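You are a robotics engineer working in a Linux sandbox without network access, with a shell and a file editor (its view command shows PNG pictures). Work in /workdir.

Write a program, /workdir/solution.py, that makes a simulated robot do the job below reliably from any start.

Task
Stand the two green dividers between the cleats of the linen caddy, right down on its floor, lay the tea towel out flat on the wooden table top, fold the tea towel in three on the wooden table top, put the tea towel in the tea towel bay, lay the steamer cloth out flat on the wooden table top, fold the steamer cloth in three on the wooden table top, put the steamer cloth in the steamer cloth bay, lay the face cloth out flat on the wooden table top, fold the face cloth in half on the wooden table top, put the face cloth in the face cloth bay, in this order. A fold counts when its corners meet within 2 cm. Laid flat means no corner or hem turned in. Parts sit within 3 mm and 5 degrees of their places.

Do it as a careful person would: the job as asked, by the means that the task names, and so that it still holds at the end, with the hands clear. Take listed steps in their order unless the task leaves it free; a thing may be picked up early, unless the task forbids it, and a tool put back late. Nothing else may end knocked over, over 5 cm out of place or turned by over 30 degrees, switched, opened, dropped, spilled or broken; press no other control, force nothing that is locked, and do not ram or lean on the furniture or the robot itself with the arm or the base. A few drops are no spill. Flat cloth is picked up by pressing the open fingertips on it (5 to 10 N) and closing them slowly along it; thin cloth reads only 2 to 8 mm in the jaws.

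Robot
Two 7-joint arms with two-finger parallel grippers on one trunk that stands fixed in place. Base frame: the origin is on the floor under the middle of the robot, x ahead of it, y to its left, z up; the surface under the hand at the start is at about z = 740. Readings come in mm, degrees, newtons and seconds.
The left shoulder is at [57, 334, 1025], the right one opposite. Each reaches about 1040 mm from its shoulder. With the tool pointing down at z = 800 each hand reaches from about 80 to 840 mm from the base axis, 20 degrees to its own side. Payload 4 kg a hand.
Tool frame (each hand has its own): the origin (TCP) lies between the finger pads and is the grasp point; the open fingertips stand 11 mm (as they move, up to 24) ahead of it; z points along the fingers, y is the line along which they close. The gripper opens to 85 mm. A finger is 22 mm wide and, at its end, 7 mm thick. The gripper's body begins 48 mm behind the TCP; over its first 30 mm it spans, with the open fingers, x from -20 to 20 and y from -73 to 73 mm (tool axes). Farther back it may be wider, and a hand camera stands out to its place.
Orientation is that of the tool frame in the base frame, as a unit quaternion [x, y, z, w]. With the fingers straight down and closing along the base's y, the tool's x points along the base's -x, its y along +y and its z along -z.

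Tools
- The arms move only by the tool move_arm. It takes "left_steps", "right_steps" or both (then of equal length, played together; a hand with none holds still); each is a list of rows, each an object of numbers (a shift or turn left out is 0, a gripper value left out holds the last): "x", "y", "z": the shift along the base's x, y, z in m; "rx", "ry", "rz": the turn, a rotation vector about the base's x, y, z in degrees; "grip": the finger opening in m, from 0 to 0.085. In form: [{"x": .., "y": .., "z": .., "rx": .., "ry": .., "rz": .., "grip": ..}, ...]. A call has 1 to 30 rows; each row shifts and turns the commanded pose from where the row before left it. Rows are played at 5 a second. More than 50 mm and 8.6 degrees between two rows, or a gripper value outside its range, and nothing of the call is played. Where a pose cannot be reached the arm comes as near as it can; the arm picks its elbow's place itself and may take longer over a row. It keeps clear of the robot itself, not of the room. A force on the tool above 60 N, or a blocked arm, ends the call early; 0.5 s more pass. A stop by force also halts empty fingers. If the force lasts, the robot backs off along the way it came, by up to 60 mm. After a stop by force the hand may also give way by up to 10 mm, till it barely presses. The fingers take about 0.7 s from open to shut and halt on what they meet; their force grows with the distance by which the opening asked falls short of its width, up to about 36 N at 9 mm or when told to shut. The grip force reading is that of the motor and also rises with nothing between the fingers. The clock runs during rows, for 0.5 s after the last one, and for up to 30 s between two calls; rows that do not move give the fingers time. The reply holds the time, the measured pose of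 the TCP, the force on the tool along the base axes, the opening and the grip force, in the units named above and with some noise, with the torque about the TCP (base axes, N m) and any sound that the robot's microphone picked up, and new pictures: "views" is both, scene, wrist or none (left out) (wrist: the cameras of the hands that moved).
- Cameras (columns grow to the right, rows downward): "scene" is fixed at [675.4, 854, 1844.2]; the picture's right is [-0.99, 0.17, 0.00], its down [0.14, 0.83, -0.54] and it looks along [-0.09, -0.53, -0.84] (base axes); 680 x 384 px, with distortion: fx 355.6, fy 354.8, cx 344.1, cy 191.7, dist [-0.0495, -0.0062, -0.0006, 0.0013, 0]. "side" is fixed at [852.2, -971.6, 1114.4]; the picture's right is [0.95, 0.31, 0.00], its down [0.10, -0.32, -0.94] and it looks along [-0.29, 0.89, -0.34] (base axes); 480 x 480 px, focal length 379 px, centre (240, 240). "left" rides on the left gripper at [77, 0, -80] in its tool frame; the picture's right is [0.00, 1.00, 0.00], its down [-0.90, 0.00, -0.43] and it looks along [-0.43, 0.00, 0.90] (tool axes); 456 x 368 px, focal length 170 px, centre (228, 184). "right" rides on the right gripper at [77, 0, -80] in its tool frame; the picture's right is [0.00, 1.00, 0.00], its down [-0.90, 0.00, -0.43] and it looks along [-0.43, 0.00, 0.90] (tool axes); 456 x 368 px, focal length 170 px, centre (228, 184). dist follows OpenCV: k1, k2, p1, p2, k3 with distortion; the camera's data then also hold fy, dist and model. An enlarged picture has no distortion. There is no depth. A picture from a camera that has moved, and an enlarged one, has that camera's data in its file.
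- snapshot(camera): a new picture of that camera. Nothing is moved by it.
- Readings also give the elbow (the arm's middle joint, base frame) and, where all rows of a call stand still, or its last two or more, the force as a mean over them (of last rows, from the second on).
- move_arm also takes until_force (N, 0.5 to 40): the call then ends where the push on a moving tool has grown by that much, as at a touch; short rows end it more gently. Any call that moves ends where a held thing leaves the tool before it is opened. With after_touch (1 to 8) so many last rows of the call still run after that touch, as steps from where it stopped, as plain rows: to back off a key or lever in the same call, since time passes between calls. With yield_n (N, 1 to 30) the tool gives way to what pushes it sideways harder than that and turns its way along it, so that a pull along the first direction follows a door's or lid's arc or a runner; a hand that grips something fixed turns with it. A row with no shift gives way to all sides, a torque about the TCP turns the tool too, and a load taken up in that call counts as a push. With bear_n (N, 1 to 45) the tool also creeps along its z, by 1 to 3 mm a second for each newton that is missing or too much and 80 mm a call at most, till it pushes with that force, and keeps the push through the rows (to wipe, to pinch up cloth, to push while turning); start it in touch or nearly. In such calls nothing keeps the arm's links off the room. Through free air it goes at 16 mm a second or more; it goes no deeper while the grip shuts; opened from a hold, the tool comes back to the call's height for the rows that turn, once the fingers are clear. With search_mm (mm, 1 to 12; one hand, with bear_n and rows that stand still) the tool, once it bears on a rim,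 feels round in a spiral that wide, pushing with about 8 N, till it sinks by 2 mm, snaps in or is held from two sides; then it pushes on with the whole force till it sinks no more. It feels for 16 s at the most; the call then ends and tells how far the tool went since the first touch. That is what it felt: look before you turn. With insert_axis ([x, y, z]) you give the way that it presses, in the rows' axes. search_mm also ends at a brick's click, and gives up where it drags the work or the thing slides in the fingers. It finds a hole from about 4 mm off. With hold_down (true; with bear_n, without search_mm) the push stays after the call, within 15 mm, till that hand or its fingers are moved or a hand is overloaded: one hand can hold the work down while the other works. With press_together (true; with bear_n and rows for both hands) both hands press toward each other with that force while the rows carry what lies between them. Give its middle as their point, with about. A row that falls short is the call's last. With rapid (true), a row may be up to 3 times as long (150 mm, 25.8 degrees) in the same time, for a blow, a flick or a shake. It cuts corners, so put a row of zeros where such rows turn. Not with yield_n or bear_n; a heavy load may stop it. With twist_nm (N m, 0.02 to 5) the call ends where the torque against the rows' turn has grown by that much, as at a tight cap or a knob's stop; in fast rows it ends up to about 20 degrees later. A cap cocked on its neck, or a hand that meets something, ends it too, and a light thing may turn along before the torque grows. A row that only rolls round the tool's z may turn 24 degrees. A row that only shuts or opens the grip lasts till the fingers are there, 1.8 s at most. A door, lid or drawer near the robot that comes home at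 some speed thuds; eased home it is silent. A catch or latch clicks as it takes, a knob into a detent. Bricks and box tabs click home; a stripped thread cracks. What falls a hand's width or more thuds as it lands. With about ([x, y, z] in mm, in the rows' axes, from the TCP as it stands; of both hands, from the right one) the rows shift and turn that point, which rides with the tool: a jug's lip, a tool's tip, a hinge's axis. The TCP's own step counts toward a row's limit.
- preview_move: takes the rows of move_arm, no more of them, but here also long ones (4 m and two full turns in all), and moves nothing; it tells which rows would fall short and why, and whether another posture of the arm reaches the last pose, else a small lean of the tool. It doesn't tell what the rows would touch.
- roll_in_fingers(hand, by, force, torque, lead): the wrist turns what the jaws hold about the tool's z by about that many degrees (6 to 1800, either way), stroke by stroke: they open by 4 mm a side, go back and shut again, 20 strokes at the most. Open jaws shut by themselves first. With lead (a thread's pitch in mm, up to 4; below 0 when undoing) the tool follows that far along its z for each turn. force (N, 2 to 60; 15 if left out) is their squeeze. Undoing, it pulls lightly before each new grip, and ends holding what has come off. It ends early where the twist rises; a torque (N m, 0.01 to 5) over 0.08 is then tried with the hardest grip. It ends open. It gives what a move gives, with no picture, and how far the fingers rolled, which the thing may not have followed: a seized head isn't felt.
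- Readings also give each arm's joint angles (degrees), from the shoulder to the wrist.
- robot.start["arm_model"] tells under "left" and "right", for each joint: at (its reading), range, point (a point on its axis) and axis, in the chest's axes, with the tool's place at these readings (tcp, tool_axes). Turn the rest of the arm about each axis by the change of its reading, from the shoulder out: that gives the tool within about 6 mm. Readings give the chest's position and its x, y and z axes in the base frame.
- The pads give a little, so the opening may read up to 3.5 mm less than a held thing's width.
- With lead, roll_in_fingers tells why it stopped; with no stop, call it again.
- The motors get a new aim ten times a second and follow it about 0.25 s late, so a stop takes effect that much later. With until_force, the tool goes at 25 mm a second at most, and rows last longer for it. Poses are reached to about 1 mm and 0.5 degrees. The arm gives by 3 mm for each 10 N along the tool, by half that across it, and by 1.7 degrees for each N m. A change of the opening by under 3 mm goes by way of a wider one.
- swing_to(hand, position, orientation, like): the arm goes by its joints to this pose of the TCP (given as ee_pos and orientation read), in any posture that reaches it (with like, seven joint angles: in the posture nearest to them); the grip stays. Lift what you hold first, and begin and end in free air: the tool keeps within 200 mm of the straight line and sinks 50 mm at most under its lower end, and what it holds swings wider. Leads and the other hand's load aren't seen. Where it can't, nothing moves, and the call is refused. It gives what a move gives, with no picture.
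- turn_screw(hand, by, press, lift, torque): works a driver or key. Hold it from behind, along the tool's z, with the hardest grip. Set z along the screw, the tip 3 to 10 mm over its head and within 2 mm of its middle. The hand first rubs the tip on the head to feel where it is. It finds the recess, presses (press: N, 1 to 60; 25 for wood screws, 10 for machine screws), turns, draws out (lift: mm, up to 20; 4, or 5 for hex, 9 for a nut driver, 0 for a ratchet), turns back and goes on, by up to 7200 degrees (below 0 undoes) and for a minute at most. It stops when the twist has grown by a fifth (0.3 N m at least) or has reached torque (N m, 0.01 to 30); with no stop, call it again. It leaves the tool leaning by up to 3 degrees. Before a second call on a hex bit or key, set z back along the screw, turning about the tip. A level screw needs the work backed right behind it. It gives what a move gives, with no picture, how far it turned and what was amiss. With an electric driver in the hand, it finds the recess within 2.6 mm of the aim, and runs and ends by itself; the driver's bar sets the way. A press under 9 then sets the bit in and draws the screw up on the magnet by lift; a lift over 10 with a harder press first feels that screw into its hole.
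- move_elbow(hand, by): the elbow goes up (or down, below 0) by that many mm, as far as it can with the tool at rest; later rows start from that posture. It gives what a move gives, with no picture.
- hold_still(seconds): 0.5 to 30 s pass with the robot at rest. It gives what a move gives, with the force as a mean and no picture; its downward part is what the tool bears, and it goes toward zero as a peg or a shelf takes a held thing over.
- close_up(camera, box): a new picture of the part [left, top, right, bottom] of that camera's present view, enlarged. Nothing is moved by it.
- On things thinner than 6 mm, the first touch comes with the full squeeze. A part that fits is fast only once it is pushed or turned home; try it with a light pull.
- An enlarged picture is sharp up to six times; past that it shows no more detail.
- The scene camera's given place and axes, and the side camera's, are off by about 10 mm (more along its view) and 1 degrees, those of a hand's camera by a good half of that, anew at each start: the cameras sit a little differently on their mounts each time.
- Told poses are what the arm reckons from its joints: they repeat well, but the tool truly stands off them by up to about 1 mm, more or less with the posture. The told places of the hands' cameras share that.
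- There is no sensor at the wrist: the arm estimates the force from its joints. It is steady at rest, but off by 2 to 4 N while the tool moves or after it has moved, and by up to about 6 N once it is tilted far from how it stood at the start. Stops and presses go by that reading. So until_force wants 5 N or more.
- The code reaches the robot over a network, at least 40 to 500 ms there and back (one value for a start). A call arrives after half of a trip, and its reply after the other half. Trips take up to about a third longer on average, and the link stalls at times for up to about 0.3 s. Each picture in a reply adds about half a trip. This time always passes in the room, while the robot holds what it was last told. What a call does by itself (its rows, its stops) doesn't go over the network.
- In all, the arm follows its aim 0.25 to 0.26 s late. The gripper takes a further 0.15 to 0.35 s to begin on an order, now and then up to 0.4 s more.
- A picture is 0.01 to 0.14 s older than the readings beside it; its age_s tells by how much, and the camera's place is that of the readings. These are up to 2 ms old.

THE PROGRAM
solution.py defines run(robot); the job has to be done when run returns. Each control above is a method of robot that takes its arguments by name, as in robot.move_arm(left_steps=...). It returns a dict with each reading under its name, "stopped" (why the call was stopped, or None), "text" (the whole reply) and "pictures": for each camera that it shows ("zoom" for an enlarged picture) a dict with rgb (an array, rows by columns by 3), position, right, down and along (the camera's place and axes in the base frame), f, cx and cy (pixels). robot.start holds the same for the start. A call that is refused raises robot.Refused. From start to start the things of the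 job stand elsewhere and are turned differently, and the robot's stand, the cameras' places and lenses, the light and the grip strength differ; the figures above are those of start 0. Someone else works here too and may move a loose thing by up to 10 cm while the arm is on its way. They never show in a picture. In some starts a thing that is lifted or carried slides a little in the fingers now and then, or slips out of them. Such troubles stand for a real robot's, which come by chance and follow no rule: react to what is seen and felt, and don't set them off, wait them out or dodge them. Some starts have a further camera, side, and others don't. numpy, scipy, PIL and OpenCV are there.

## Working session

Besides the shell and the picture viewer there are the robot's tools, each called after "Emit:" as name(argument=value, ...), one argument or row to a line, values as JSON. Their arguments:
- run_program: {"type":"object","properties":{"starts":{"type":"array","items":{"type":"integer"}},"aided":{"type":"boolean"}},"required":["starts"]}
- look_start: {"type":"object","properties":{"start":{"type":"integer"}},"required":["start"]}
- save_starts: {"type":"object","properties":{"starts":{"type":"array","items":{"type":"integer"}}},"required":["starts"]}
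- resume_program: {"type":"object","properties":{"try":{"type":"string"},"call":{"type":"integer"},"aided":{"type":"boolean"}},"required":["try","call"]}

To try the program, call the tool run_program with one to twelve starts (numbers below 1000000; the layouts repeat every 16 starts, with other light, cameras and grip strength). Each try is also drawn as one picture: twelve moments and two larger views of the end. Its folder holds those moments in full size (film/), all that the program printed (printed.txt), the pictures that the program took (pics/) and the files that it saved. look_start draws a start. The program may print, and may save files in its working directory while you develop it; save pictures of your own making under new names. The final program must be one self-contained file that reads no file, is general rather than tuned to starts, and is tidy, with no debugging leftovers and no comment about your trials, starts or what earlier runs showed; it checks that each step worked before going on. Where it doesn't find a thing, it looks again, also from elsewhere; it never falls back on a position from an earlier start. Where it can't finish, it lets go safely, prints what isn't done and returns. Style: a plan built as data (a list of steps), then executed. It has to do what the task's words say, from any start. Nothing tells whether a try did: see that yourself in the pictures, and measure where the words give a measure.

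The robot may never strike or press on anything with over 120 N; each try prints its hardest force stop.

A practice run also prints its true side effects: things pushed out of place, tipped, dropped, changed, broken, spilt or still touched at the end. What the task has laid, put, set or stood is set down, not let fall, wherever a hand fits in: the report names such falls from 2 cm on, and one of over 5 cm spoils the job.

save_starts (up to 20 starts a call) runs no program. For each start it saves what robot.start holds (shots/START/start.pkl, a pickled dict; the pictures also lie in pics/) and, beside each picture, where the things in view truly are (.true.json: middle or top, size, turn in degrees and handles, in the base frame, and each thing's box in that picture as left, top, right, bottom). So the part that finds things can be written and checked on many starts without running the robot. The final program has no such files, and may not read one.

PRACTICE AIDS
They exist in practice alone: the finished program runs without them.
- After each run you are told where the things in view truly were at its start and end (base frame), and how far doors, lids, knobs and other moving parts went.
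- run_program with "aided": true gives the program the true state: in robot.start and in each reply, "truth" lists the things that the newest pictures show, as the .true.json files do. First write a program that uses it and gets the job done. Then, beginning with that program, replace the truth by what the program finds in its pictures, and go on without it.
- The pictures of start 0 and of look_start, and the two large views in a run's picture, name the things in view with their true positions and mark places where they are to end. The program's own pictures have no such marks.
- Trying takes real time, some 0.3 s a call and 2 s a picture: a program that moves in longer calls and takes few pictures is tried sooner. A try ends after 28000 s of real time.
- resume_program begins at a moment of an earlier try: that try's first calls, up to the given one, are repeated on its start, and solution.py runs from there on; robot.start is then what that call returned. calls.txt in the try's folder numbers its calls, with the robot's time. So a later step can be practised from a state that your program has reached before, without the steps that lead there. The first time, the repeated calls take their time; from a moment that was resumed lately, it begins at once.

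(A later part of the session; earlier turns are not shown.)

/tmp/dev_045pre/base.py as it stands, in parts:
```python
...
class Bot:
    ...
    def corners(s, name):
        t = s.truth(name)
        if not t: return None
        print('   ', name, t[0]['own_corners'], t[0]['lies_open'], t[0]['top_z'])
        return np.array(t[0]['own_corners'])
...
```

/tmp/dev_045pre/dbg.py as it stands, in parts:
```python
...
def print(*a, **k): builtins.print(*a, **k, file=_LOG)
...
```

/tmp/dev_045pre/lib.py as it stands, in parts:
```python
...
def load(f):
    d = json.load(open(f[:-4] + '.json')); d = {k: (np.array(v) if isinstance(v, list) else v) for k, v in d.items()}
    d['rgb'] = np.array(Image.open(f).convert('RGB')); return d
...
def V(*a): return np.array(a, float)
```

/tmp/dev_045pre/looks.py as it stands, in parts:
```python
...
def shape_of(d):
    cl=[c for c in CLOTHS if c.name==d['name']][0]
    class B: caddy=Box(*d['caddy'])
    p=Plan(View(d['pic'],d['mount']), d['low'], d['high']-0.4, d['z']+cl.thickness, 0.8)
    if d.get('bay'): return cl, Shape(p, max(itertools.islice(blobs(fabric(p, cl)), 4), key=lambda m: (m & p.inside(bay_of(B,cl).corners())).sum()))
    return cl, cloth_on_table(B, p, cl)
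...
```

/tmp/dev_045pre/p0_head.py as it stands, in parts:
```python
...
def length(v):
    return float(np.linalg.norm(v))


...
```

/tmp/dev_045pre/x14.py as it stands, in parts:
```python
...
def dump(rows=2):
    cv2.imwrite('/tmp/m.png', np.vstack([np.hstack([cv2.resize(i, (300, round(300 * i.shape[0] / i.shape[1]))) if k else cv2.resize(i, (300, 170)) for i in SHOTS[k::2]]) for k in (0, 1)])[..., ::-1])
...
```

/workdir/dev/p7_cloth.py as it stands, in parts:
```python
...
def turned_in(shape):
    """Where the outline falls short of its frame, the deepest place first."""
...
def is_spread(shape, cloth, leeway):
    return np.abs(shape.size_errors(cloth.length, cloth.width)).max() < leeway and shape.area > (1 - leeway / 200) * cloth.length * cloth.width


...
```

View /tmp/m.png

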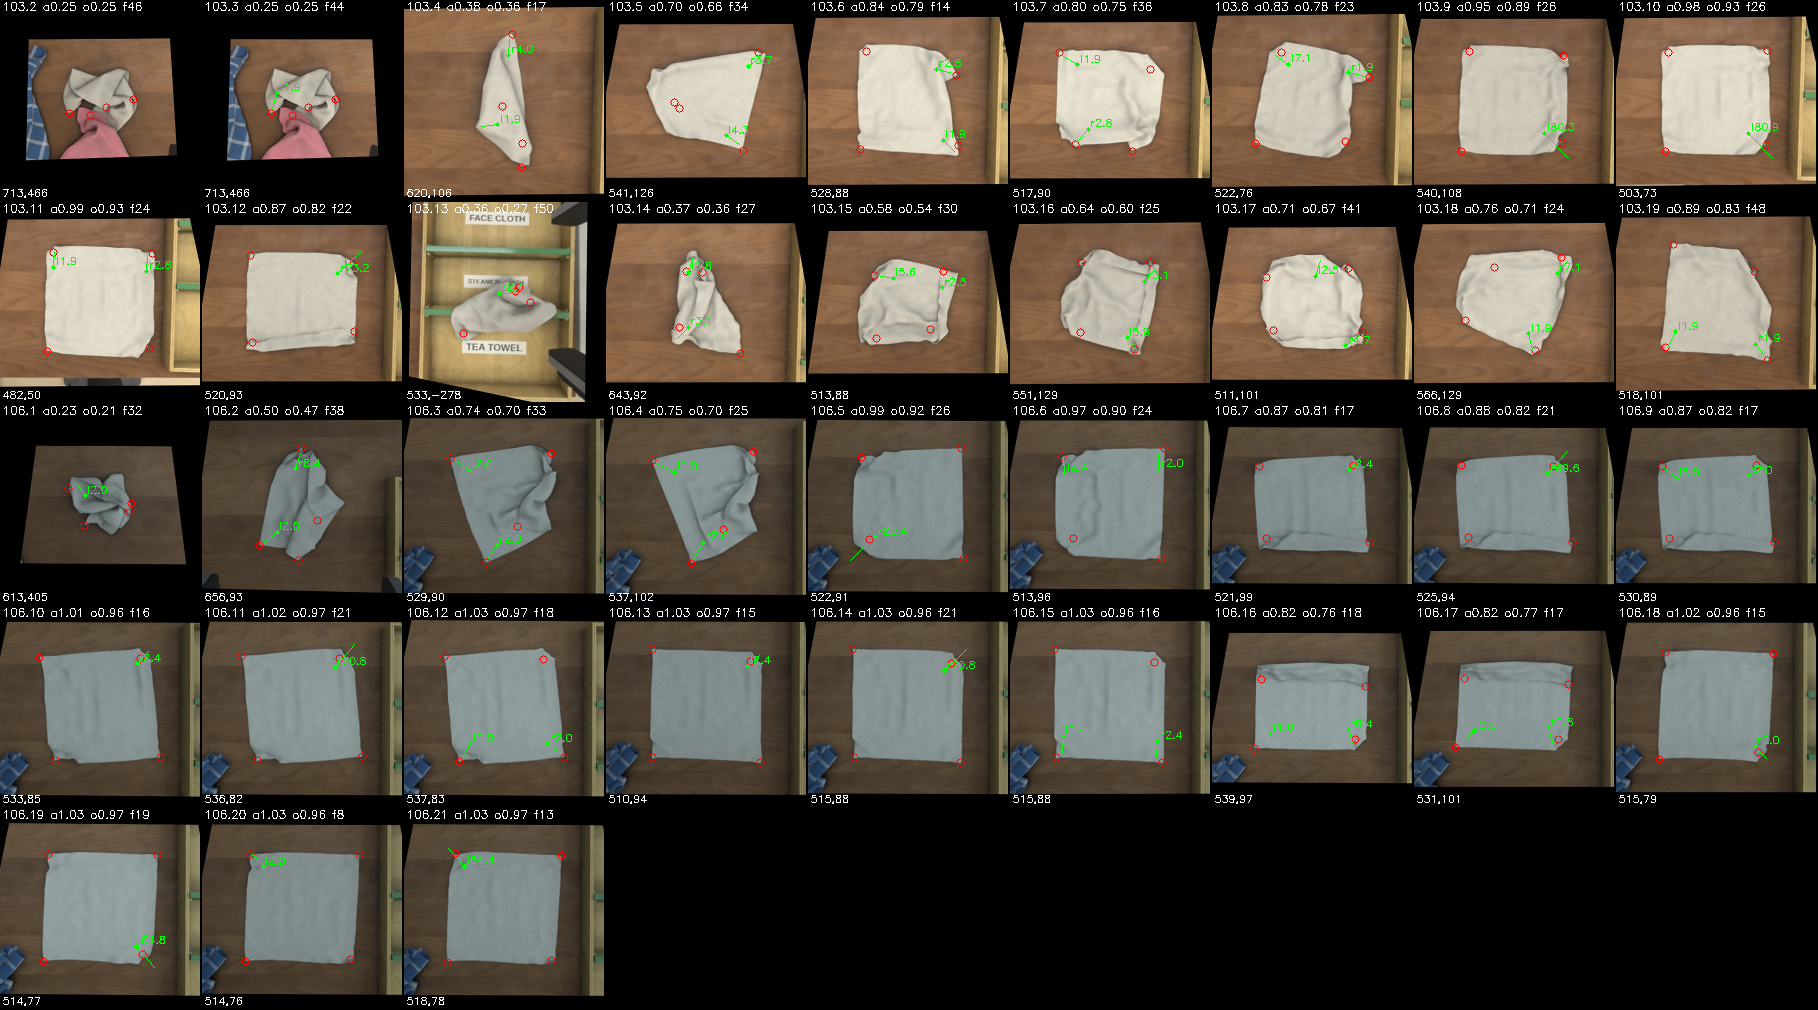

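```bash
cd /workdir; awk '/^LOOK 3 /,/^LOOK 6 /' runs/045_start106/log.txt | sed 's/ F\[[^]]*\]//g; s/ j\[[^]]*\]//g' | cut -c1-150; awk '/^LOOK 12 /,/^LOOK 13 /' runs/045_start103/log.txt | sed 's/ j\[[^]]*\]//g' | cut -c1-170 | head -14; cat dev/mends.py | cut -c1-250; python3 dev/mends.py 044 045 | cut -c1-150
```

```text
LOOK 3 lay_flat steamer cloth area 0.74 sides [190. 233. 263. 210.] fault 33 [[636, 215, 742], [396, 133, 744], [479, 62, 741], [646, -18, 741]] open 
  #239 t=451.1 real=1034 move_arm 12  L [617.5, 186.1, 822.2] o36.8/0 | R [422.3, 117.1, 823.1] o37.2/0
STROKE take [('left', [627.0, 202.0], -31, 0), ('right', [406.0, 128.0], 56, 0)] turn 72 end [446.  94.] cost 33
  #242 t=453.6 real=1040 move_arm 3  L [618.1, 186.3, 768.2] o36.8/0 | R [420.8, 117.6, 767.3] o36.8/0
  #243 t=455.4 real=1046 move_arm 5 {'bear_n': 9.0} L [619.8, 185.8, 764.0] o37.2/0 | R [421.6, 118.2, 763.7] o37.2/1
  #244 t=458.0 real=1056 move_arm 9 {'bear_n': 9.0} L [611.6, 171.1, 765.0] o2.0/14 | R [436.4, 109.8, 765.2] o2.0/22
OPEN hang_by_hem [2.0, 2.0] 
  #245 t=460.0 real=1064 move_arm 2  L [612.1, 170.6, 765.3] o1.2/24
  #246 t=461.9 real=1071 move_arm 1  L [608.7, 168.8, 772.0] o0.8/23 | R [436.9, 107.2, 770.6] o2.0/22
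STROKE unpinch [('left', [627.0, 202.0], -31, 0), ('right', [406.0, 128.0], 56, 0)] turn 72 end [446.  94.] cost 33
  #247 t=463.6 real=1076 move_arm 1  L [609.1, 170.4, 768.6] o0.8/24 | R [436.9, 107.2, 768.8] o2.0/22
  #248 t=465.4 real=1083 move_arm 5 {'bear_n': 6} L [609.3, 170.0, 765.3] o1.2/24 | R [437.2, 107.6, 765.3] o2.0/22
  #249 t=468.9 real=1096 move_arm 9 {'bear_n': 6} L [621.4, 190.0, 762.2] o48.4/0 | R [418.5, 120.9, 761.9] o48.8/0
  #250 t=470.1 real=1099 move_arm 2  L [620.7, 190.7, 830.5] o48.4/0 | R [416.8, 120.7, 829.7] o48.4/0
TROUBLE Trouble 470 lay_flat the fingers missed the steamer cloth
lay_flat: the fingers missed the steamer cloth
  #251 t=473.4 real=1104 move_arm 12  L [494.8, 299.8, 1154.0] o85.2/0 | R [437.9, -280.3, 970.0] o48.4/0
  #253 t=476.4 real=1110 move_arm 8  L [529.0, 88.9, 1122.7] o85.2/0 | R [437.5, -280.6, 969.9] o48.4/0
LOOK 4 lay_flat steamer cloth area 0.75 sides [201. 240. 275. 185.] fault 25 [[638, 227, 743], [402, 136, 741], [479, 64, 741], [659, -6, 741]] open 0
  #256 t=480.9 real=1118 move_arm 12  L [621.1, 196.2, 822.4] o42.8/0 | R [430.8, 118.7, 822.0] o42.8/0
STROKE take [('left', [631.0, 214.0], -26, 0), ('right', [413.0, 129.0], 61, 0)] turn 69 end [446.  94.] cost 23
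  #259 t=483.2 real=1123 move_arm 3  L [621.1, 194.9, 766.9] o42.8/0 | R [432.1, 118.5, 766.7] o42.8/0
  #260 t=485.0 real=1128 move_arm 5 {'bear_n': 9.0} L [621.3, 194.4, 763.0] o43.2/1 | R [432.6, 119.1, 763.2] o43.2/1
  #261 t=487.8 real=1140 move_arm 10 {'bear_n': 9.0} L [612.9, 175.7, 765.2] o2.0/10 | R [450.2, 110.9, 765.1] o2.0/12
OPEN hang_by_hem [2.0, 2.0] 
  #262 t=489.8 real=1148 move_arm 2  L [612.7, 175.7, 765.5] o1.6/23 | R [449.9, 110.8, 765.4] o2.0/24
  #263 t=490.8 real=1152 move_arm 1  L [610.9, 175.1, 771.7] o1.6/24 | R [450.8, 107.8, 771.7] o2.0/23
NOTE grip [(1.6, 24), (2.0, 23)]
  #264 t=494.1 real=1166 move_arm 12  L [701.8, 181.5, 993.2] o1.6/24 | R [702.0, 5.1, 994.2] o2.0/24
  #265 t=496.0 real=1172 move_arm 5 {'until_force': 6} L [700.9, 193.7, 994.1] o1.6/24 | R [699.7, -8.1, 995.9] o2.0/24
SPAN 174 199
  #266 t=499.3 real=1184 move_arm 12  L [444.2, 198.8, 772.6] o1.6/24 | R [449.7, -1.4, 772.3] o2.0/23
STROKE unpinch [('left', [631.0, 214.0], -26, 0), ('right', [413.0, 129.0], 61, 0)] turn 69 end [446.  94.] cost 23
  #267 t=500.3 real=1190 move_arm 1  L [444.3, 198.6, 767.9] o1.6/24 | R [449.5, -1.9, 768.2] o2.0/23
  #268 t=502.1 real=1197 move_arm 5 {'bear_n': 6} L [444.7, 198.2, 766.6] o1.6/23 | R [450.4, -1.7, 765.2] o2.0/24
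  #269 t=505.2 real=1209 move_arm 11 {'bear_n': 6} L [416.2, 221.3, 761.9] o54.4/0 | R [419.0, -21.7, 760.9] o55.2/2
  #270 t=506.4 real=1212 move_arm 2  L [415.0, 220.9, 830.6] o54.0/0 | R [418.2, -21.8, 828.7] o54.8/0
  #271 t=510.8 real=1218 move_arm 18  L [509.7, 99.3, 1123.9] o85.2/0 | R [437.8, -279.4, 970.7] o54.8/0
LOOK 5 lay_flat steamer cloth area 0.99 sides [261. 250. 239. 257.] fault 27 [[441, 181, 741], [399, -35, 741], [652, -31, 741], [630, 200, 743]] open
  #274 t=515.8 real=1229 move_arm 12  L [437.5, 420.5, 970.1] o85.2/0 | R [448.4, 166.9, 824.0] o0.0/19
STROKE out [('right', [393.0, 224.0], 44, 1)] turn 0 end [448. 167.] cost 3
  #275 t=517.3 real=1232 move_arm 3  R [449.1, 165.8, 768.0] o0.0/18
  #276 t=519.1 real=1237 move_arm 5 {'bear_n': 6} R [449.3, 166.0, 764.9] o0.0/18
  #277 t=522.5 real=1249 move_arm 13 {'bear_n': 6} R [422.1, 194.1, 754.5] o80.4/2
OPEN stroke_out [80.4] 
  #278 t=524.4 real=1253 move_arm 2  R [421.1, 194.3, 811.1] o79.6/0
  #279 t=528.4 real=1259 move_arm 12  L [496.1, 87.4, 1122.7] o85.2/0 | R [437.0, -279.4, 970.7] o79.6/0
LOOK 6 lay_flat steamer cloth area 0.97 sides [262. 253. 238. 245.] fault 24 [[436, 181, 741], [389, -20, 741], [643, -28, 741], [623, 207, 743]] open
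LOOK 12 lay_flat steamer cloth area 0.87 sides [208. 255. 232. 251.] fault 23 [[454, -26, 745], [429, 208, 742], [629, 213, 741], [607, -23, 750]] open 0.82 top 755 sides
  #284 t=601.7 real=1316 move_arm 10  L [536.3, 420.7, 969.4] F[-0.1, -0.7, 0.0] o85.2/0 | R [586.2, 12.4, 823.7] F[1.2, -0.1, -1.6] o0.0/18
STROKE out [('right', [636.0, -40.0], 43, 2)] turn 0 end [587.  13.] cost 4
  #285 t=603.3 real=1319 move_arm 3  R [586.2, 12.5, 765.4] F[0.6, 0.6, -1.2] o0.0/19
  #286 t=605.2 real=1324 move_arm 5 {'bear_n': 6} R [587.8, 14.1, 764.7] F[-1.6, -2.1, 6.5] o0.0/19
  #287 t=608.5 real=1333 move_arm 12 {'bear_n': 6} R [611.8, -12.5, 755.7] F[-1.5, 0.4, 5.4] o73.2/1
OPEN stroke_out [73.2] 
  #288 t=610.6 real=1338 move_arm 2  R [611.5, -12.9, 811.6] F[2.3, 0.2, -1.5] o71.6/0
  #289 t=613.7 real=1349 move_arm 10  L [497.4, 97.1, 1122.8] F[-0.4, 1.1, 0.2] o85.2/0 | R [535.3, -279.8, 970.0] F[2.3, 0.2, -3.3] o71.6/0
  #291 t=617.0 real=1358 move_arm 8  L [605.8, 299.8, 1123.3] F[-1.3, -0.2, 0.8] o85.2/0 | R [535.8, -280.5, 969.1] F[2.0, 0.0, -0.5] o71.6/0
  #293 t=620.5 real=1367 move_arm 8  L [680.3, 499.2, 1115.3] F[-0.1, 0.2, 0.2] o85.2/0 | R [535.9, -279.6, 969.5] F[1.0, -0.1, -0.6] o71.6/0
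  #295 t=624.6 real=1379 move_arm 12  L [741.9, 53.9, 1104.8] F[-1.8, -0.5, 0.3] o85.2/0 | R [536.0, -280.4, 969.3] F[-0.2, 1.5, -0.1] o71.6/0
  #297 t=627.8 real=1389 move_arm 8  L [461.4, 142.2, 1123.3] F[-1.1, 0.5, -0.4] o85.2/0 | R [535.1, -281.0, 969.2] F[-0.6, -0.2, -1.3] o71.6/0
TROUBLE Trouble 628 lay_flat the steamer cloth is not to be found on the table
exec(open('/workdir/dev/looks.py').read().split("if __name__")[0])
rows=[]
for run in sys.argv[1:]:
  for f in sorted(glob.glob('/workdir/runs/%s_start*/looks.pkl'%run)):
    D=pickle.load(open(f,'rb')); k=f.split('start')[1].split('/')[0]
    for i,d in enumerate(D[:-1]):
        if d.get('op') in('pinch_out','stroke_out','roll_out') and d['acts'] and d['truth']:
            cl,s0=shape_of(d); _,s1=shape_of(D[i+1]); f0=turned_in(s0)[0]; f1=min(turned_in(s1),key=lambda q:length(q.xy-f0.xy))
            c=[min(e['truth']['own_corners'],key=lambda c:length(V(*c[:2])-f0.xy)) for e in (d,D[i+1])]
            rows.append('%s %s %s/%s.%-2d %s %2d->%2d corner in %3d z%+d -> %3d z%+d'%(d['op'][:3],cl.name[:3],run,k,i,'C' if f0.corner else 'h',f0.depth,f1.depth,(V(*c[0][:2])-f0.xy)@f0.inward,c[0][2]-740,(V(*c[1][:2])-f0.xy)@f0.inward,c[1][2]-740))
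print('\n'.join(sorted(rows)))
pin fac 044/86.4  C 17->24 corner in  54 z+3 ->  50 z+4
pin fac 045/105.29 C 10->15 corner in  23 z+3 ->  18 z+3
pin ste 044/87.18 C 10->17 corner in  20 z+1 ->  13 z+1
pin ste 044/87.22 C 12->17 corner in  21 z+1 ->  15 z+1
pin ste 044/87.26 C 10->17 corner in  15 z+1 ->  14 z+1
pin ste 044/87.31 C  9->10 corner in  16 z+5 ->  13 z+7
pin ste 044/87.33 C  8->11 corner in  11 z+13 ->  37 z+6
pin ste 044/88.18 C 12->15 corner in  10 z+4 ->  17 z+13
pin ste 044/88.20 C 12-> 6 corner in  18 z+10 ->  10 z+13
pin ste 044/88.23 C 11-> 8 corner in  12 z+10 ->  12 z+7
pin ste 044/88.24 C 11->10 corner in  11 z+5 ->   9 z+12
pin ste 044/88.27 C 10->24 corner in  11 z+9 ->  13 z+10
pin ste 044/88.30 C 14-> 9 corner in  15 z+11 ->   7 z+3
pin ste 044/88.31 C  9->13 corner in   9 z+3 ->  10 z+6
pin ste 044/88.34 C 10->12 corner in   9 z+6 ->  10 z+12
pin ste 044/88.5  C 14-> 9 corner in  25 z+1 ->  -1 z+1
pin ste 044/88.6  C  9-> 9 corner in   8 z+1 ->   0 z+3
pin ste 044/89.24 C 11-> 5 corner in  11 z+1 ->   1 z+7
pin ste 044/91.22 C  8->13 corner in  15 z+22 ->  11 z+21
pin ste 044/91.25 C  9->14 corner in  17 z+1 ->  15 z+1
pin ste 044/91.29 C 10->14 corner in  18 z+1 ->  14 z+1
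pin ste 044/91.33 C  9->15 corner in  14 z+1 ->  13 z+1
pin ste 044/91.6  C 12-> 5 corner in  10 z+1 ->  -4 z+5
pin ste 045/100.21 C  8-> 4 corner in  14 z+14 ->   6 z+12
pin ste 045/106.10 C 16->21 corner in  32 z+3 ->  33 z+1
pin ste 045/106.13 C 15->21 corner in  33 z+1 ->  33 z+1
pin ste 045/106.18 C 15->19 corner in  31 z+12 ->  28 z+6
pin ste 045/106.20 C  8->13 corner in   6 z+1 ->   5 z+3
pin ste 045/106.7  C 17->21 corner in  33 z+1 ->  33 z+1
pin ste 045/97.10 C 14->22 corner in  34 z+1 ->  39 z+2
pin ste 045/97.15 C 13->-3 corner in  18 z+18 ->  14 z+16
pin tea 044/84.24 C 16->11 corner in  27 z+14 ->  22 z+18
pin tea 044/84.25 C 11->11 corner in  24 z+18 ->  29 z+15
pin tea 044/84.27 C  9-> 4 corner in  20 z+23 ->   8 z+13
pin tea 044/87.7  C 10-> 4 corner in   7 z+1 ->   0 z+1
pin tea 044/89.13 C 14-> 4 corner in  14 z+2 ->   1 z+4
pin tea 044/89.14 C  8-> 3 corner in   6 z+1 ->   0 z+1
pin tea 044/90.19 C  9->15 corner in  18 z+7 ->  14 z+15
pin tea 045/102.20 C 10-> 9 corner in  10 z+1 ->   4 z+2
pin tea 045/102.31 C  8->10 corner in  14 z+10 ->  16 z+10
pin tea 045/104.27 C 13-> 3 corner in   6 z+1 ->   2 z+3
pin tea 045/107.16 C 11->10 corner in  11 z+1 ->   6 z+4
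pin tea 045/107.18 C  8->15 corner in  23 z+1 ->  11 z+6
pin tea 045/107.21 C 14-> 6 corner in  16 z+1 ->   7 z+6
pin tea 045/107.7  C 11->12 corner in  20 z+1 ->   8 z+1
pin tea 045/96.33 C 13-> 5 corner in  13 z+1 ->   2 z+3
pin tea 045/98.13 C 14-> 3 corner in  29 z+1 ->  -1 z+3
pin tea 045/98.21 C  9-> 4 corner in  14 z+14 ->   4 z+6
pin tea 045/98.8  C 17->10 corner in  14 z+3 ->  12 z+2
pin tea 045/98.9  C 10->16 corner in   8 z+2 ->   5 z+2
str fac 044/86.5  C 24->17 corner in  56 z+4 -> -17 z+3
str fac 044/86.6  C 23->-4 corner in  56 z+3 -> -12 z+3
str fac 045/105.28 C 20->10 corner in  37 z+3 ->  17 z+3
str ste 044/82.29 C 21-> 7 corner in  36 z+0 ->  -8 z+1
str ste 044/82.30 C 18->15 corner in  37 z+1 ->  27 z+1
str ste 044/87.19 C 17->11 corner in  25 z+1 ->  22 z+1
str ste 044/87.20 C 11->12 corner in  20 z+1 ->  20 z+1
str ste 044/87.23 C 17->11 corner in  24 z+1 ->  23 z+1
str ste 044/87.24 C 11->11 corner in  20 z+1 ->  19 z+1
str ste 044/87.27 C 17->10 corner in  23 z+1 ->  19 z+1
str ste 044/87.28 C 10->10 corner in  18 z+1 ->  18 z+1
str ste 044/87.32 C 10-> 4 corner in  19 z+7 ->   9 z+10
str ste 044/87.34 C 11-> 0 corner in  34 z+6 ->  -1 z+17
str ste 044/88.19 C 15->11 corner in  21 z+13 ->  11 z+10
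str ste 044/88.21 C 11->12 corner in  12 z+10 ->  12 z+10
str ste 044/88.25 C 10-> 7 corner in  13 z+12 ->  13 z+12
str ste 044/88.26 C  8->10 corner in   8 z+7 -> -45 z+9
str ste 044/88.28 C 24-> 1 corner in  26 z+10 -> -56 z+10
str ste 044/88.32 C 13->11 corner in  13 z+6 ->  12 z+7
str ste 044/88.35 C 12-> 8 corner in  14 z+12 ->   9 z+9
str ste 044/88.36 C  8-> 7 corner in   9 z+9 ->   0 z+7
str ste 044/88.4  C 20->14 corner in  35 z+1 ->  26 z+1
str ste 044/88.7  C  9-> 6 corner in   7 z+3 ->   4 z+1
str ste 044/91.19 C 18->21 corner in  41 z+1 ->  45 z+1
str ste 044/91.21 C 25-> 8 corner in  49 z+8 ->  18 z+22
str ste 044/91.23 C 13-> 4 corner in  19 z+21 ->  11 z+19
str ste 044/91.26 C 14->10 corner in  21 z+1 ->  22 z+1
str ste 044/91.27 C 10-> 9 corner in  19 z+1 ->  18 z+1
str ste 044/91.30 C 14->10 corner in  20 z+1 ->  20 z+1
str ste 044/91.31 C 10-> 9 corner in  17 z+1 ->  17 z+1
str ste 044/91.34 C 15->10 corner in  20 z+1 ->  21 z+1
str ste 044/91.35 C 10->10 corner in  19 z+1 ->  19 z+1
str ste 045/103.10 C 26-> 9 corner in  24 z+1 ->  -4 z+1
str ste 045/103.12 C 22->17 corner in  25 z+10 ->   8 z+30
str ste 045/103.9  C 26-> 9 corner in  29 z+3 -> -29 z+1
str ste 045/106.11 C 21->18 corner in  41 z+1 ->  38 z+1
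str ste 045/106.14 C 21->16 corner in  41 z+1 ->  37 z+1
str ste 045/106.19 C 19-> 7 corner in  34 z+6 ->  17 z+15
str ste 045/106.5  C 26->24 corner in  58 z+1 ->  55 z+1
str ste 045/106.8  C 21->17 corner in  41 z+1 ->  31 z+1
str ste 045/97.11 C 22->12 corner in  45 z+2 ->   7 z+1
str ste 045/97.13 C 19->18 corner in  41 z+2 ->  41 z+1
str tea 044/84.22 C 19->17 corner in  31 z+1 ->  35 z+1
str tea 044/84.26 C 11->-1 corner in  26 z+15 ->   4 z+15
str tea 044/84.5  C 30->17 corner in  54 z+1 ->  38 z+1
str tea 044/84.6  h 18->16 corner in  47 z+1 ->  37 z+1
str tea 044/90.20 C 15-> 5 corner in  25 z+15 ->  12 z+13
str tea 045/102.21 C  9-> 5 corner in   9 z+2 ->   4 z+2
str tea 045/102.32 C 10-> 0 corner in  17 z+10 ->   4 z+11
str tea 045/102.8  h 35->29 corner in  81 z+1 ->  49 z+2
str tea 045/107.17 C 10-> 6 corner in  12 z+4 ->   6 z+2
str tea 045/107.19 C 15-> 8 corner in  22 z+6 ->   4 z+1
str tea 045/107.8  C 12-> 5 corner in  15 z+1 ->   7 z+1
str tea 045/96.3  C 26->22 corner in  68 z+1 ->  44 z+1
str tea 045/96.34 h 10-> 4 corner in  -1 z+1 ->   0 z+1
str tea 045/96.5  h 10-> 7 corner in  16 z+7 ->  15 z+2
str tea 045/98.7  C 21->17 corner in  19 z+5 ->  14 z+3
```

```bash
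cd /workdir; cat dev/p5_shape.py; cat dev/p2_view.py | sed -n 1,120p
```

```text
# ---------------------------------------------------------------- seeing cloth

# bay: where its bay lies along the caddy; overshoot: how far past its place a fold is drawn.
Cloth = namedtuple("Cloth", "name colour length width thickness layers bay bay_width overshoot")
TEA_TOWEL = Cloth("tea towel", BLUE, 380.0, 250.0, 2.0, 3, -150.0, 165.0, 6.0)
STEAMER_CLOTH = Cloth("steamer cloth", GREY, 250.0, 250.0, 2.0, 3, 3.5, 118.0, 10.0)
FACE_CLOTH = Cloth("face cloth", PINK, 240.0, 240.0, 5.0, 2, 153.5, 158.0, 15.0)
CLOTHS = (TEA_TOWEL, STEAMER_CLOTH, FACE_CLOTH)

Tip = namedtuple("Tip", "index xy inward angle")


def fabric(plan, cloth):
    """The cells of a plan that show this cloth; the tea towel's white checks are told by the blue beside them."""
    blue = morph(plan.classes == BLUE, cv2.MORPH_OPEN, 1.5 / plan.cell)
    checks = morph(blue, cv2.MORPH_DILATE, 9 / plan.cell) & np.isin(plan.classes, (BLUE, GREY))
    mask = checks if cloth.colour == BLUE else (plan.classes == cloth.colour) & ~checks
    return morph(morph(mask, cv2.MORPH_CLOSE, 1.5 / plan.cell), cv2.MORPH_OPEN, 1 / plan.cell)


class Shape:
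    """The outline of a cloth seen from above, as points a millimetre apart that run counterclockwise."""

    def __init__(self, plan, mask):
        self.plan = plan
        contour = max(cv2.findContours(np.uint8(mask), cv2.RETR_EXTERNAL, cv2.CHAIN_APPROX_NONE)[0], key=len)
        self.mask = cv2.fillPoly(np.zeros(mask.shape, np.uint8), [contour], 1) > 0
        self.area = self.mask.sum() * plan.cell ** 2
        self.centre = plan.places(self.mask).mean(0)
        ring = gaussian_filter1d(plan.xy(contour[:, 0]), 1.0, axis=0, mode="wrap")
        ring = np.vstack([ring, ring[:1]])
        run = np.r_[0, np.cumsum(np.linalg.norm(np.diff(ring, axis=0), axis=1))]
        self.outline = np.transpose([np.interp(np.arange(0, run[-1], 1.0), run, ring[:, k]) for k in (0, 1)])

    def stretch_of(self, first, last):
        return self.outline[np.arange(first, last + 1) % len(self.outline)]

    @cached_property
    def tips(self):
        """The outward bends of the outline."""
        ahead, behind = (np.roll(self.outline, shift, 0) - self.outline for shift in (-14, 14))
        bend = np.degrees(np.arctan2(behind[:, 1] * ahead[:, 0] - behind[:, 0] * ahead[:, 1], (behind * ahead).sum(1))) % 360
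        tips = []
        for k in np.flatnonzero((bend < 150) & (bend == minimum_filter1d(bend, 25, mode="wrap"))):
            sides = [self.stretch_of(k + 5, k + 20), self.stretch_of(k - 20, k - 5)[::-1]]
            ways = [unit(side[8:].mean(0) - side[:8].mean(0)) for side in sides]
            angle = (heading(ways[1]) - heading(ways[0])) % 360
            tips.append(Tip(k, self.outline[k], bearing(heading(ways[0]) + angle / 2), bend[k]))
        return tips

    @cached_property
    def frame(self):
        """The four corners, counterclockwise, at which straight lines along the outline's sides meet."""
        corners = cv2.boxPoints(cv2.minAreaRect(np.float32(self.outline))).astype(float)
        corners = corners[np.argsort([heading(corner - self.centre) for corner in corners])]
        for reach in (25, 8):
            lines = []
            for start, end in zip(corners, np.roll(corners, -1, 0)):
                way = unit(end - start)
                along, aside = ((self.outline - start) @ np.transpose([way, across(way)])).T
                side = self.outline[(np.abs(aside) < reach) & (along > 12) & (along < length(end - start) - 12)]
                line = cv2.fitLine(np.float32(side), cv2.DIST_L1, 0, 0.01, 0.01).ravel() if len(side) > 30 else np.r_[way, start]
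                lines.append(np.r_[across(line[:2]), -across(line[:2]) @ line[2:]])
            meetings = np.cross(np.roll(lines, 1, 0), lines)
            corners = meetings[:, :2] / meetings[:, 2:]
        return corners

    @cached_property
    def sides(self):
        """The length of the frame from each corner to the next."""
        return np.linalg.norm(np.roll(self.frame, -1, 0) - self.frame, axis=1)

    def size_errors(self, long, short):
        """How much longer each side of the frame is than that of a rectangle of this size."""
        return min((self.sides - size for size in ((long, short) * 2, (short, long) * 2)), key=length)

    def nearest_point(self, xy):
        return self.outline[np.argmin(np.linalg.norm(self.outline - xy, axis=1))]

    def depth(self, xy):
        """How far inside the outline each place lies; below 0 outside."""
        inside, outside = (cv2.distanceTransform(np.uint8(mask), cv2.DIST_L2, 5) for mask in (self.mask, ~self.mask))
        cells = np.clip(np.int32(np.round(self.plan.cells(xy))), 0, np.array(self.mask.shape[::-1]) - 1)
        return (inside - outside)[cells[..., 1], cells[..., 0]] * self.plan.cell


def cloth_on_table(bench, plan, cloth):
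    """The largest patch of this cloth in a plan, the caddy left out; None if there is none to speak of."""
    mask = next(blobs(fabric(plan, cloth) & ~plan.inside(bench.caddy.corners(3))), None)
    return Shape(plan, mask) if mask is not None and mask.sum() * plan.cell ** 2 > 4000 else None


def overview(bench, place, height=470.0):
    bench.travel({"left": bench.camera_over("left", place + (45, 0), height), "right": bench.rest("right")})
    return Plan(bench.view("left"), bench.low + 4, bench.high - 4, bench.z, 2.0)


def find_cloth(bench, cloth):
    """Bring the left camera over a cloth and give its shape."""
    lookouts = [bench.caddy.point(p) for p in ((40, 560), (100, 760), (150, 330), (-100, 400))]
    place = bench.places.get(cloth, lookouts[0])
    for _ in range(8):
        shape = cloth_on_table(bench, overview(bench, place), cloth)
        if shape is None and not lookouts:
            break
        if shape is None:
            place = lookouts.pop(0)
            continue
        low, high = np.maximum(shape.outline.min(0) - 45, bench.low + 4), np.minimum(shape.outline.max(0) + 45, bench.high - 4)
        if length((low + high) / 2 - place) < 75:
            view = bench.view("left", np.insert(Box((low + high) / 2, 0.0, high - low).corners(), 2, bench.z, 1))
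            shape = cloth_on_table(bench, Plan(view, low, high, bench.z + cloth.thickness, 0.8), cloth)
            if shape:
                bench.places[cloth] = shape.centre
                return shape
        place = (low + high) / 2
    raise Trouble("the %s is not to be found on the table" % cloth.name)


def bay_of(bench, cloth):
    return Box(bench.caddy.point((cloth.bay, 0)), bench.caddy.angle, (cloth.bay_width, DIVIDER_TOP[0] + 2))


def cloth_in_bay(bench, cloth):
    """Bring the right camera over a cloth's bay and give the shape of what shows of the cloth there, if any."""
    bay = bay_of(bench, cloth)
    bench.travel({"left": bench.rest("left"), "right": bench.camera_over("right", bay.point((0, 35)), 340, bay.angle + 90, 12)})
    frame, z = bay.corners(45), bench.z + CADDY_FLOOR + cloth.layers * cloth.thickness
    plan = Plan(bench.view("right", np.insert(frame, 2, z, 1)), frame.min(0), frame.max(0), z, 0.8)
    mask = max(itertools.islice(blobs(fabric(plan, cloth)), 4), key=lambda mask: (mask & plan.inside(bay.corners())).sum(), default=None)
    return Shape(plan, mask) if mask is not None and mask.sum() * plan.cell ** 2 > 6000 else None


def has_moved(bench, cloth, shape, hand, rise):
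    """Whether the camera of a hand that hovers over a cloth sees it elsewhere; rise is how high the cloth may stand."""
    view = bench.view(hand)
    plan = Plan(view, np.maximum(view.eye[:2] - 190, bench.low + 6), np.minimum(view.eye[:2] + 190, bench.high - 6), shape.plan.z, 2.0)
    wrong = 0
    for mask, sign in ((plan.classes == WOOD, 1), (fabric(plan, cloth) & ~plan.inside(bench.caddy.corners(60)), -1)):
        places = plan.places(mask)
        leeway = 8 + rise * np.linalg.norm(places - view.eye[:2], axis=1) / (view.eye[2] - bench.z - rise)
        wrong += (sign * shape.depth(places) > leeway).sum() * plan.cell ** 2
    return wrong > 500


# ---------------------------------------------------------------- pictures

HAND_OUTLINE = [(0.0, 0.66), (0.42, 0.66), (0.28, 0.42), (0.26, 0.12), (0.56, 0.12), (0.92, 0.42), (1.6, 0.62), (1.6, 1.3), (0.0, 1.3)]

WOOD, PINE, GREEN, BLUE, PINK, GREY = range(6)
COLOURS = np.array([(0.29, -0.24, 0.0), (0.13, -0.42, 0.10), (-0.33, -0.30, -0.08),
                    (-0.28, 0.25, 0.0), (0.38, 0.09, 0.08), (0.01, -0.01, 0.14)], np.float32)


def disc(radius):
    return cv2.getStructuringElement(cv2.MORPH_ELLIPSE, (2 * round(radius) + 1,) * 2)


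def morph(mask, operation, radius):
    return cv2.morphologyEx(mask.astype(np.uint8), operation, disc(radius)) > 0


def blobs(mask):
    """The connected parts of a mask, largest first."""
    _, labels, stats, _ = cv2.connectedComponentsWithStats(mask.astype(np.uint8))
    return (labels == 1 + k for k in np.argsort(-stats[1:, cv2.CC_STAT_AREA]))


def nearest(values, centres):
    return np.argmin([((values - centre) ** 2).sum(-1) for centre in centres], 0)


class Box(namedtuple("Box", "centre angle size")):
    """A rectangle on the table; its first size runs along the heading angle."""

    def point(self, local):
        along = bearing(self.angle)
        return self.centre + np.asarray(local, float) @ [along, across(along)]

    def local(self, xy):
        along = bearing(self.angle)
        return (xy - self.centre) @ np.transpose([along, across(along)])

    def holds(self, xy, margin=0.0):
        return np.all(np.abs(self.local(xy)) < np.array(self.size) / 2 + margin, axis=-1)

    def corners(self, margin=0.0):
        return self.point(np.array([(-1, -1), (1, -1), (1, 1), (-1, 1)]) * (np.array(self.size) / 2 + margin))


class View:
    """One picture with the geometry of its hand camera; mount is the correction of the camera's told place."""

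    def __init__(self, picture, mount, opening=85.0):
        self.picture, self.opening = picture, opening
        told = Rotation.from_matrix(np.transpose([picture[k] for k in ("right", "down", "along")]))
        self.axes = (told * Rotation.from_rotvec(mount[3:], degrees=True)).as_matrix()
        self.eye = picture["position"] + told.apply(mount[:3])
        self.focal = picture["f"]
        self.centre = np.array([picture["cx"], picture["cy"]]) - 0.5

    def pixels(self, points):
        local = (np.asarray(points, float) - self.eye) @ self.axes
        return local[..., :2] / np.maximum(local[..., 2:], 1.0) * self.focal + self.centre

    def on_level(self, pixels, z):
        slopes = (np.asarray(pixels, float) - self.centre) / self.focal
        rays = np.concatenate([slopes, np.ones_like(slopes[..., :1])], -1) @ self.axes.T
        return (self.eye + rays * (z - self.eye[2]) / rays[..., 2:])[..., :2]

    def clear_part(self):
        """The pixels that the hand's own fingers do not cover."""
        clear = np.ones(self.picture["rgb"].shape[:2], np.uint8)
        outline = np.array(HAND_OUTLINE if self.opening > 80 else [(0.0, 0.08), (0.56, 0.08), *HAND_OUTLINE[5:]])
        for side in (1, -1):
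            cv2.fillPoly(clear, [np.int32(outline * (side, 1) * self.focal + self.centre)], 0)
        return cv2.erode(clear, disc(1), borderValue=0)


class Plan:
    """A view redrawn as a map of one level: rows run along x, columns along y."""

    def __init__(self, view, low, high, z, cell=1.0):
        self.view, self.low, self.z, self.cell = view, np.array(low, float), z, cell
        xs, ys = (np.arange(a, b, cell) for a, b in zip(low, high))
        grid = np.stack(np.broadcast_arrays(xs[:, None], ys[None, :], z), -1)
        where = view.pixels(grid).astype(np.float32)
        self.rgb = cv2.remap(view.picture["rgb"], where, None, cv2.INTER_CUBIC)
        self.seen = cv2.remap(view.clear_part(), where, None, cv2.INTER_NEAREST) > 0

    def xy(self, cells):
        """Base-frame places of (column, row) cells."""
        return self.low + np.asarray(cells, float)[..., ::-1] * self.cell

    def cells(self, xy):
        return ((np.asarray(xy, float) - self.low) / self.cell)[..., ::-1]

    def places(self, mask):
        return self.xy(np.argwhere(mask)[:, ::-1])

    def inside(self, polygon):
        return cv2.fillPoly(np.zeros(self.seen.shape, np.uint8), [np.int32(np.round(self.cells(polygon)))], 1) > 0

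    def sample(self, image, xy):
        return cv2.remap(image.astype(np.float32), self.cells(xy).astype(np.float32), None, cv2.INTER_LINEAR)

    @cached_property
    def classes(self):
        """The nearest of COLOURS for each cell, -1 where unseen; the colours adapt to the light of this picture."""
        logs = np.log(cv2.GaussianBlur(self.rgb.astype(np.float32), (0, 0), 0.8) + 4)
        colour = np.stack([logs[..., 0] - logs[..., 1], logs[..., 2] - logs[..., 1], 0.25 * (logs.mean(-1) - 4.6)], -1)
        sample, centres = colour[self.seen][::17], COLOURS.copy()
        for _ in range(3):
            labels = nearest(sample, centres)
            for k in range(len(centres)):
                if (labels == k).sum() * self.cell ** 2 > 300:
                    centres[k] = COLOURS[k] + np.clip(np.median(sample[labels == k], 0) - COLOURS[k], -0.09, 0.09)
        return np.where(self.seen, nearest(colour, centres), -1)

    def fit(self, image, box, patches, reaches):
        """Shift and turn a box until its patches (middle, size) frame bright parts of the image; also tells the share of each side that fits."""
        points, normals = [], []
        for (middle, size), axis, side in itertools.product(patches, (0, 1), (-1, 1)):
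```

```bash
cd /workdir; sed -n 1,40p dev/looks.py | cut -c1-260; cat > dev/an13.py <<'EOF'
exec(open('/workdir/dev/looks.py').read().split("if __name__")[0])
rows=[]
for run in sys.argv[1:]:
  for f in sorted(glob.glob('/workdir/runs/%s_start*/looks.pkl'%run)):
    D=pickle.load(open(f,'rb')); k=f.split('start')[1].split('/')[0]
    for i,d in enumerate(D):
        if not d['truth'] or d['bay'] or d['truth']['lies_open']<0.85 or i==0: continue
        cl,s=shape_of(d)
        if not is_spread(s,cl,20): continue
        prev=D[i-1]; op=prev.get('op') if prev['acts'] and prev['name']==d['name'] else None
        for q in turned_in(s):
            if not q.corner: continue
            c=min(d['truth']['own_corners'],key=lambda c:length(V(*c[:2])-q.xy))
            near=[t for t in s.tips if length(t.xy-q.xy)<q.depth*1.5+12]
            ang=min([t.angle for t in near],default=180)
            held=bool(d['lay']) and min(length(q.xy-h) for h in d['lay'][1])<60
            rows.append(dict(id='%s/%s.%d'%(run,k,i),cloth=cl.name[:3],op=op,depth=q.depth,inn=(V(*c[:2])-q.xy)@q.inward,z=c[2]-740,ang=ang,held=held))
pickle.dump(rows,open('/tmp/corners.pkl','wb'))
EOF
python3 dev/an13.py 044 045; python3 - <<'EOF'
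import pickle, numpy as np, collections
R=pickle.load(open('/tmp/corners.pkl','rb'))
def kind(r):
    if r['depth']<8: return 'ok' if r['inn']<16 else 'HIDDEN'
    if r['inn']<r['depth']*1.3+1: return 'pleat'
    return 'tuck' if r['z']<=(2 if r['cloth']!='fac' else 4) else 'flap'
for cl in ('tea','ste','fac'):
    for held in (True,False):
        print(cl,'held' if held else 'trail',collections.Counter(kind(r) for r in R if r['cloth']==cl and r['op']=='hang_by_hem' and r['held']==held))
for k in ('pleat','tuck','flap','HIDDEN'):
    print(k,' '.join('%d/%d/%d'%(r['depth'],r['ang'],r['inn']) for r in sorted(R,key=lambda r:r['depth']) if kind(r)==k and r['depth']<16 and r['cloth']!='fac'))
print('fac',' '.join('%d/%d/%d'%(r['depth'],r['ang'],r['inn']) for r in sorted(R,key=lambda r:r['depth']) if kind(r)!='ok' and r['cloth']=='fac'))
print(np.percentile([r['ang'] for r in R if kind(r)=='ok'],[5,50,95]))
EOF
```

```text
exec(open('/workdir/dev/lib.py').read())
def shape_of(d):
    cl=[c for c in CLOTHS if c.name==d['name']][0]
    class B: caddy=Box(*d['caddy'])
    p=Plan(View(d['pic'],d['mount']), d['low'], d['high']-0.4, d['z']+cl.thickness, 0.8)
    if d.get('bay'): return cl, Shape(p, max(itertools.islice(blobs(fabric(p, cl)), 4), key=lambda m: (m & p.inside(bay_of(B,cl).corners())).sum()))
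    return cl, cloth_on_table(B, p, cl)
def draw(d, tag, size=270, half=240):
    cl,s=shape_of(d); m=(s.outline.min(0)+s.outline.max(0))/2; cell=2*half/size
    v=View(d['pic'],d['mount']); p=Plan(v,m-half,m+half,d['z']+cl.thickness,cell/2)
    im=cv2.resize(p.rgb[::-1,::-1],(size,size),interpolation=cv2.INTER_AREA).copy()
    P=lambda xy: tuple(np.int32(np.round((m+half-np.asarray(xy)[:2])[::-1]/cell)).tolist())
    if d['truth']:
        for q in d['truth']['own_corners']: cv2.circle(im,P(q),4,(255,0,0))
    for acts,op,res in d['acts']:
        for (h,xy,inw),r in zip(acts,res):
            col=(0,255,0) if r>0.5 else (255,255,0)
            cv2.line(im,P(xy),P(xy-inw*max(op,5)),col,1); cv2.circle(im,P(xy),2,col,-1); cv2.putText(im,'%s%.1f'%(h[0],r),P(xy+(6,-6)),0,0.35,col)
    cv2.putText(im,'%s a%.2f o%.2f f%d'%(tag,s.area/cl.length/cl.width,d['truth']['lies_open'] if d['truth'] else 0,turned_in(s)[0][0]),(2,10),0,0.38,(255,255,255))
    cv2.putText(im,'%d,%d'%tuple(m),(2,size-4),0,0.35,(255,255,255))
    return im
if __name__=='__main__':
    ims=[]; size=int(os.environ.get('S',250)); half=int(os.environ.get('H',240))
    for a in sys.argv[2:]:
        r,*rest=a.split(':'); D=pickle.load(open('/workdir/runs/%s_start%s/looks.pkl'%tuple(r.split('/')),'rb'))
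        ks=range(len(D)) if not rest else [k for part in rest[0].split(',') for k in (range(int(part.split('-')[0]),min(len(D),int(part.split('-')[-1])+1)))]
        ims+=[draw(D[k],'%s.%d'%(r.split('/')[1],k),size,half) for k in ks]
    show(ims,int(sys.argv[1]))
tea held Counter({'ok': 49, 'pleat': 7, 'tuck': 5, 'flap': 2, 'HIDDEN': 1})
tea trail Counter({'ok': 52, 'pleat': 5, 'tuck': 3, 'flap': 3, 'HIDDEN': 1})
ste held Counter({'ok': 65, 'pleat': 7, 'tuck': 4, 'flap': 4})
ste trail Counter({'ok': 59, 'tuck': 12, 'pleat': 7, 'flap': 2})
fac held Counter({'ok': 57, 'tuck': 1, 'pleat': 1})
fac trail Counter({'ok': 59, 'tuck': 2})
pleat 8/95/8 8/117/7 8/117/8 8/101/8 8/108/7 8/102/9 8/113/11 8/116/6 8/108/7 8/107/8 8/117/6 8/95/8 8/96/6 8/101/7 8/108/7 8/97/8 8/104/11 9/111/6 9/99/7 9/105/9 9/106/7 9/104/8 9/106/8 9/109/10 9/112/9 10/94/9 10/108/10 10/104/10 10/93/13 10/93/11 10/108/10 10/94/11 10/97/9 10/107/9 10/116/12 10/136/7 10/114/13 10/108/11 10/112/8 11/110/11 11/123/11 11/107/12 11/106/12 11/102/12 11/97/11 11/124/11 12/118/10 12/105/12 12/134/15 12/110/12 12/95/10 12/106/14 13/95/13 13/109/13 13/105/12 13/101/6 14/111/15 14/103/14 14/95/16 15/85/17 15/86/17 15/139/21
tuck 8/98/23 8/125/16 8/119/17 8/120/17 9/128/14 9/116/17 9/124/16 9/122/18 10/117/18 10/123/17 10/131/15 10/121/19 10/127/19 10/122/18 10/125/19 10/119/18 10/112/20 11/120/20 11/121/20 11/121/19 11/122/20 11/133/21 12/122/21 12/119/21 12/96/17 12/130/23 12/120/22 12/129/23 14/116/25 14/127/21 14/125/29 14/115/34 14/131/20 15/136/20 15/127/33 15/103/37 15/129/33 15/104/38
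flap 8/110/11 8/128/15 8/128/16 8/111/11 8/137/14 8/110/14 9/111/14 9/124/18 9/132/16 10/137/17 10/109/15 10/100/15 10/128/19 11/120/34 11/122/17 11/124/17 11/123/18 12/124/18 12/124/18 15/127/31 15/98/22 15/139/25
HIDDEN 5/134/21 5/129/21 5/132/21 5/132/21 6/98/23 7/99/22
fac 9/107/8 9/98/10 10/119/23 15/134/29 17/121/54 20/137/37 23/131/56 24/127/56 80/127/160
[ 87.34446588  97.66936501 113.612116  ]
```

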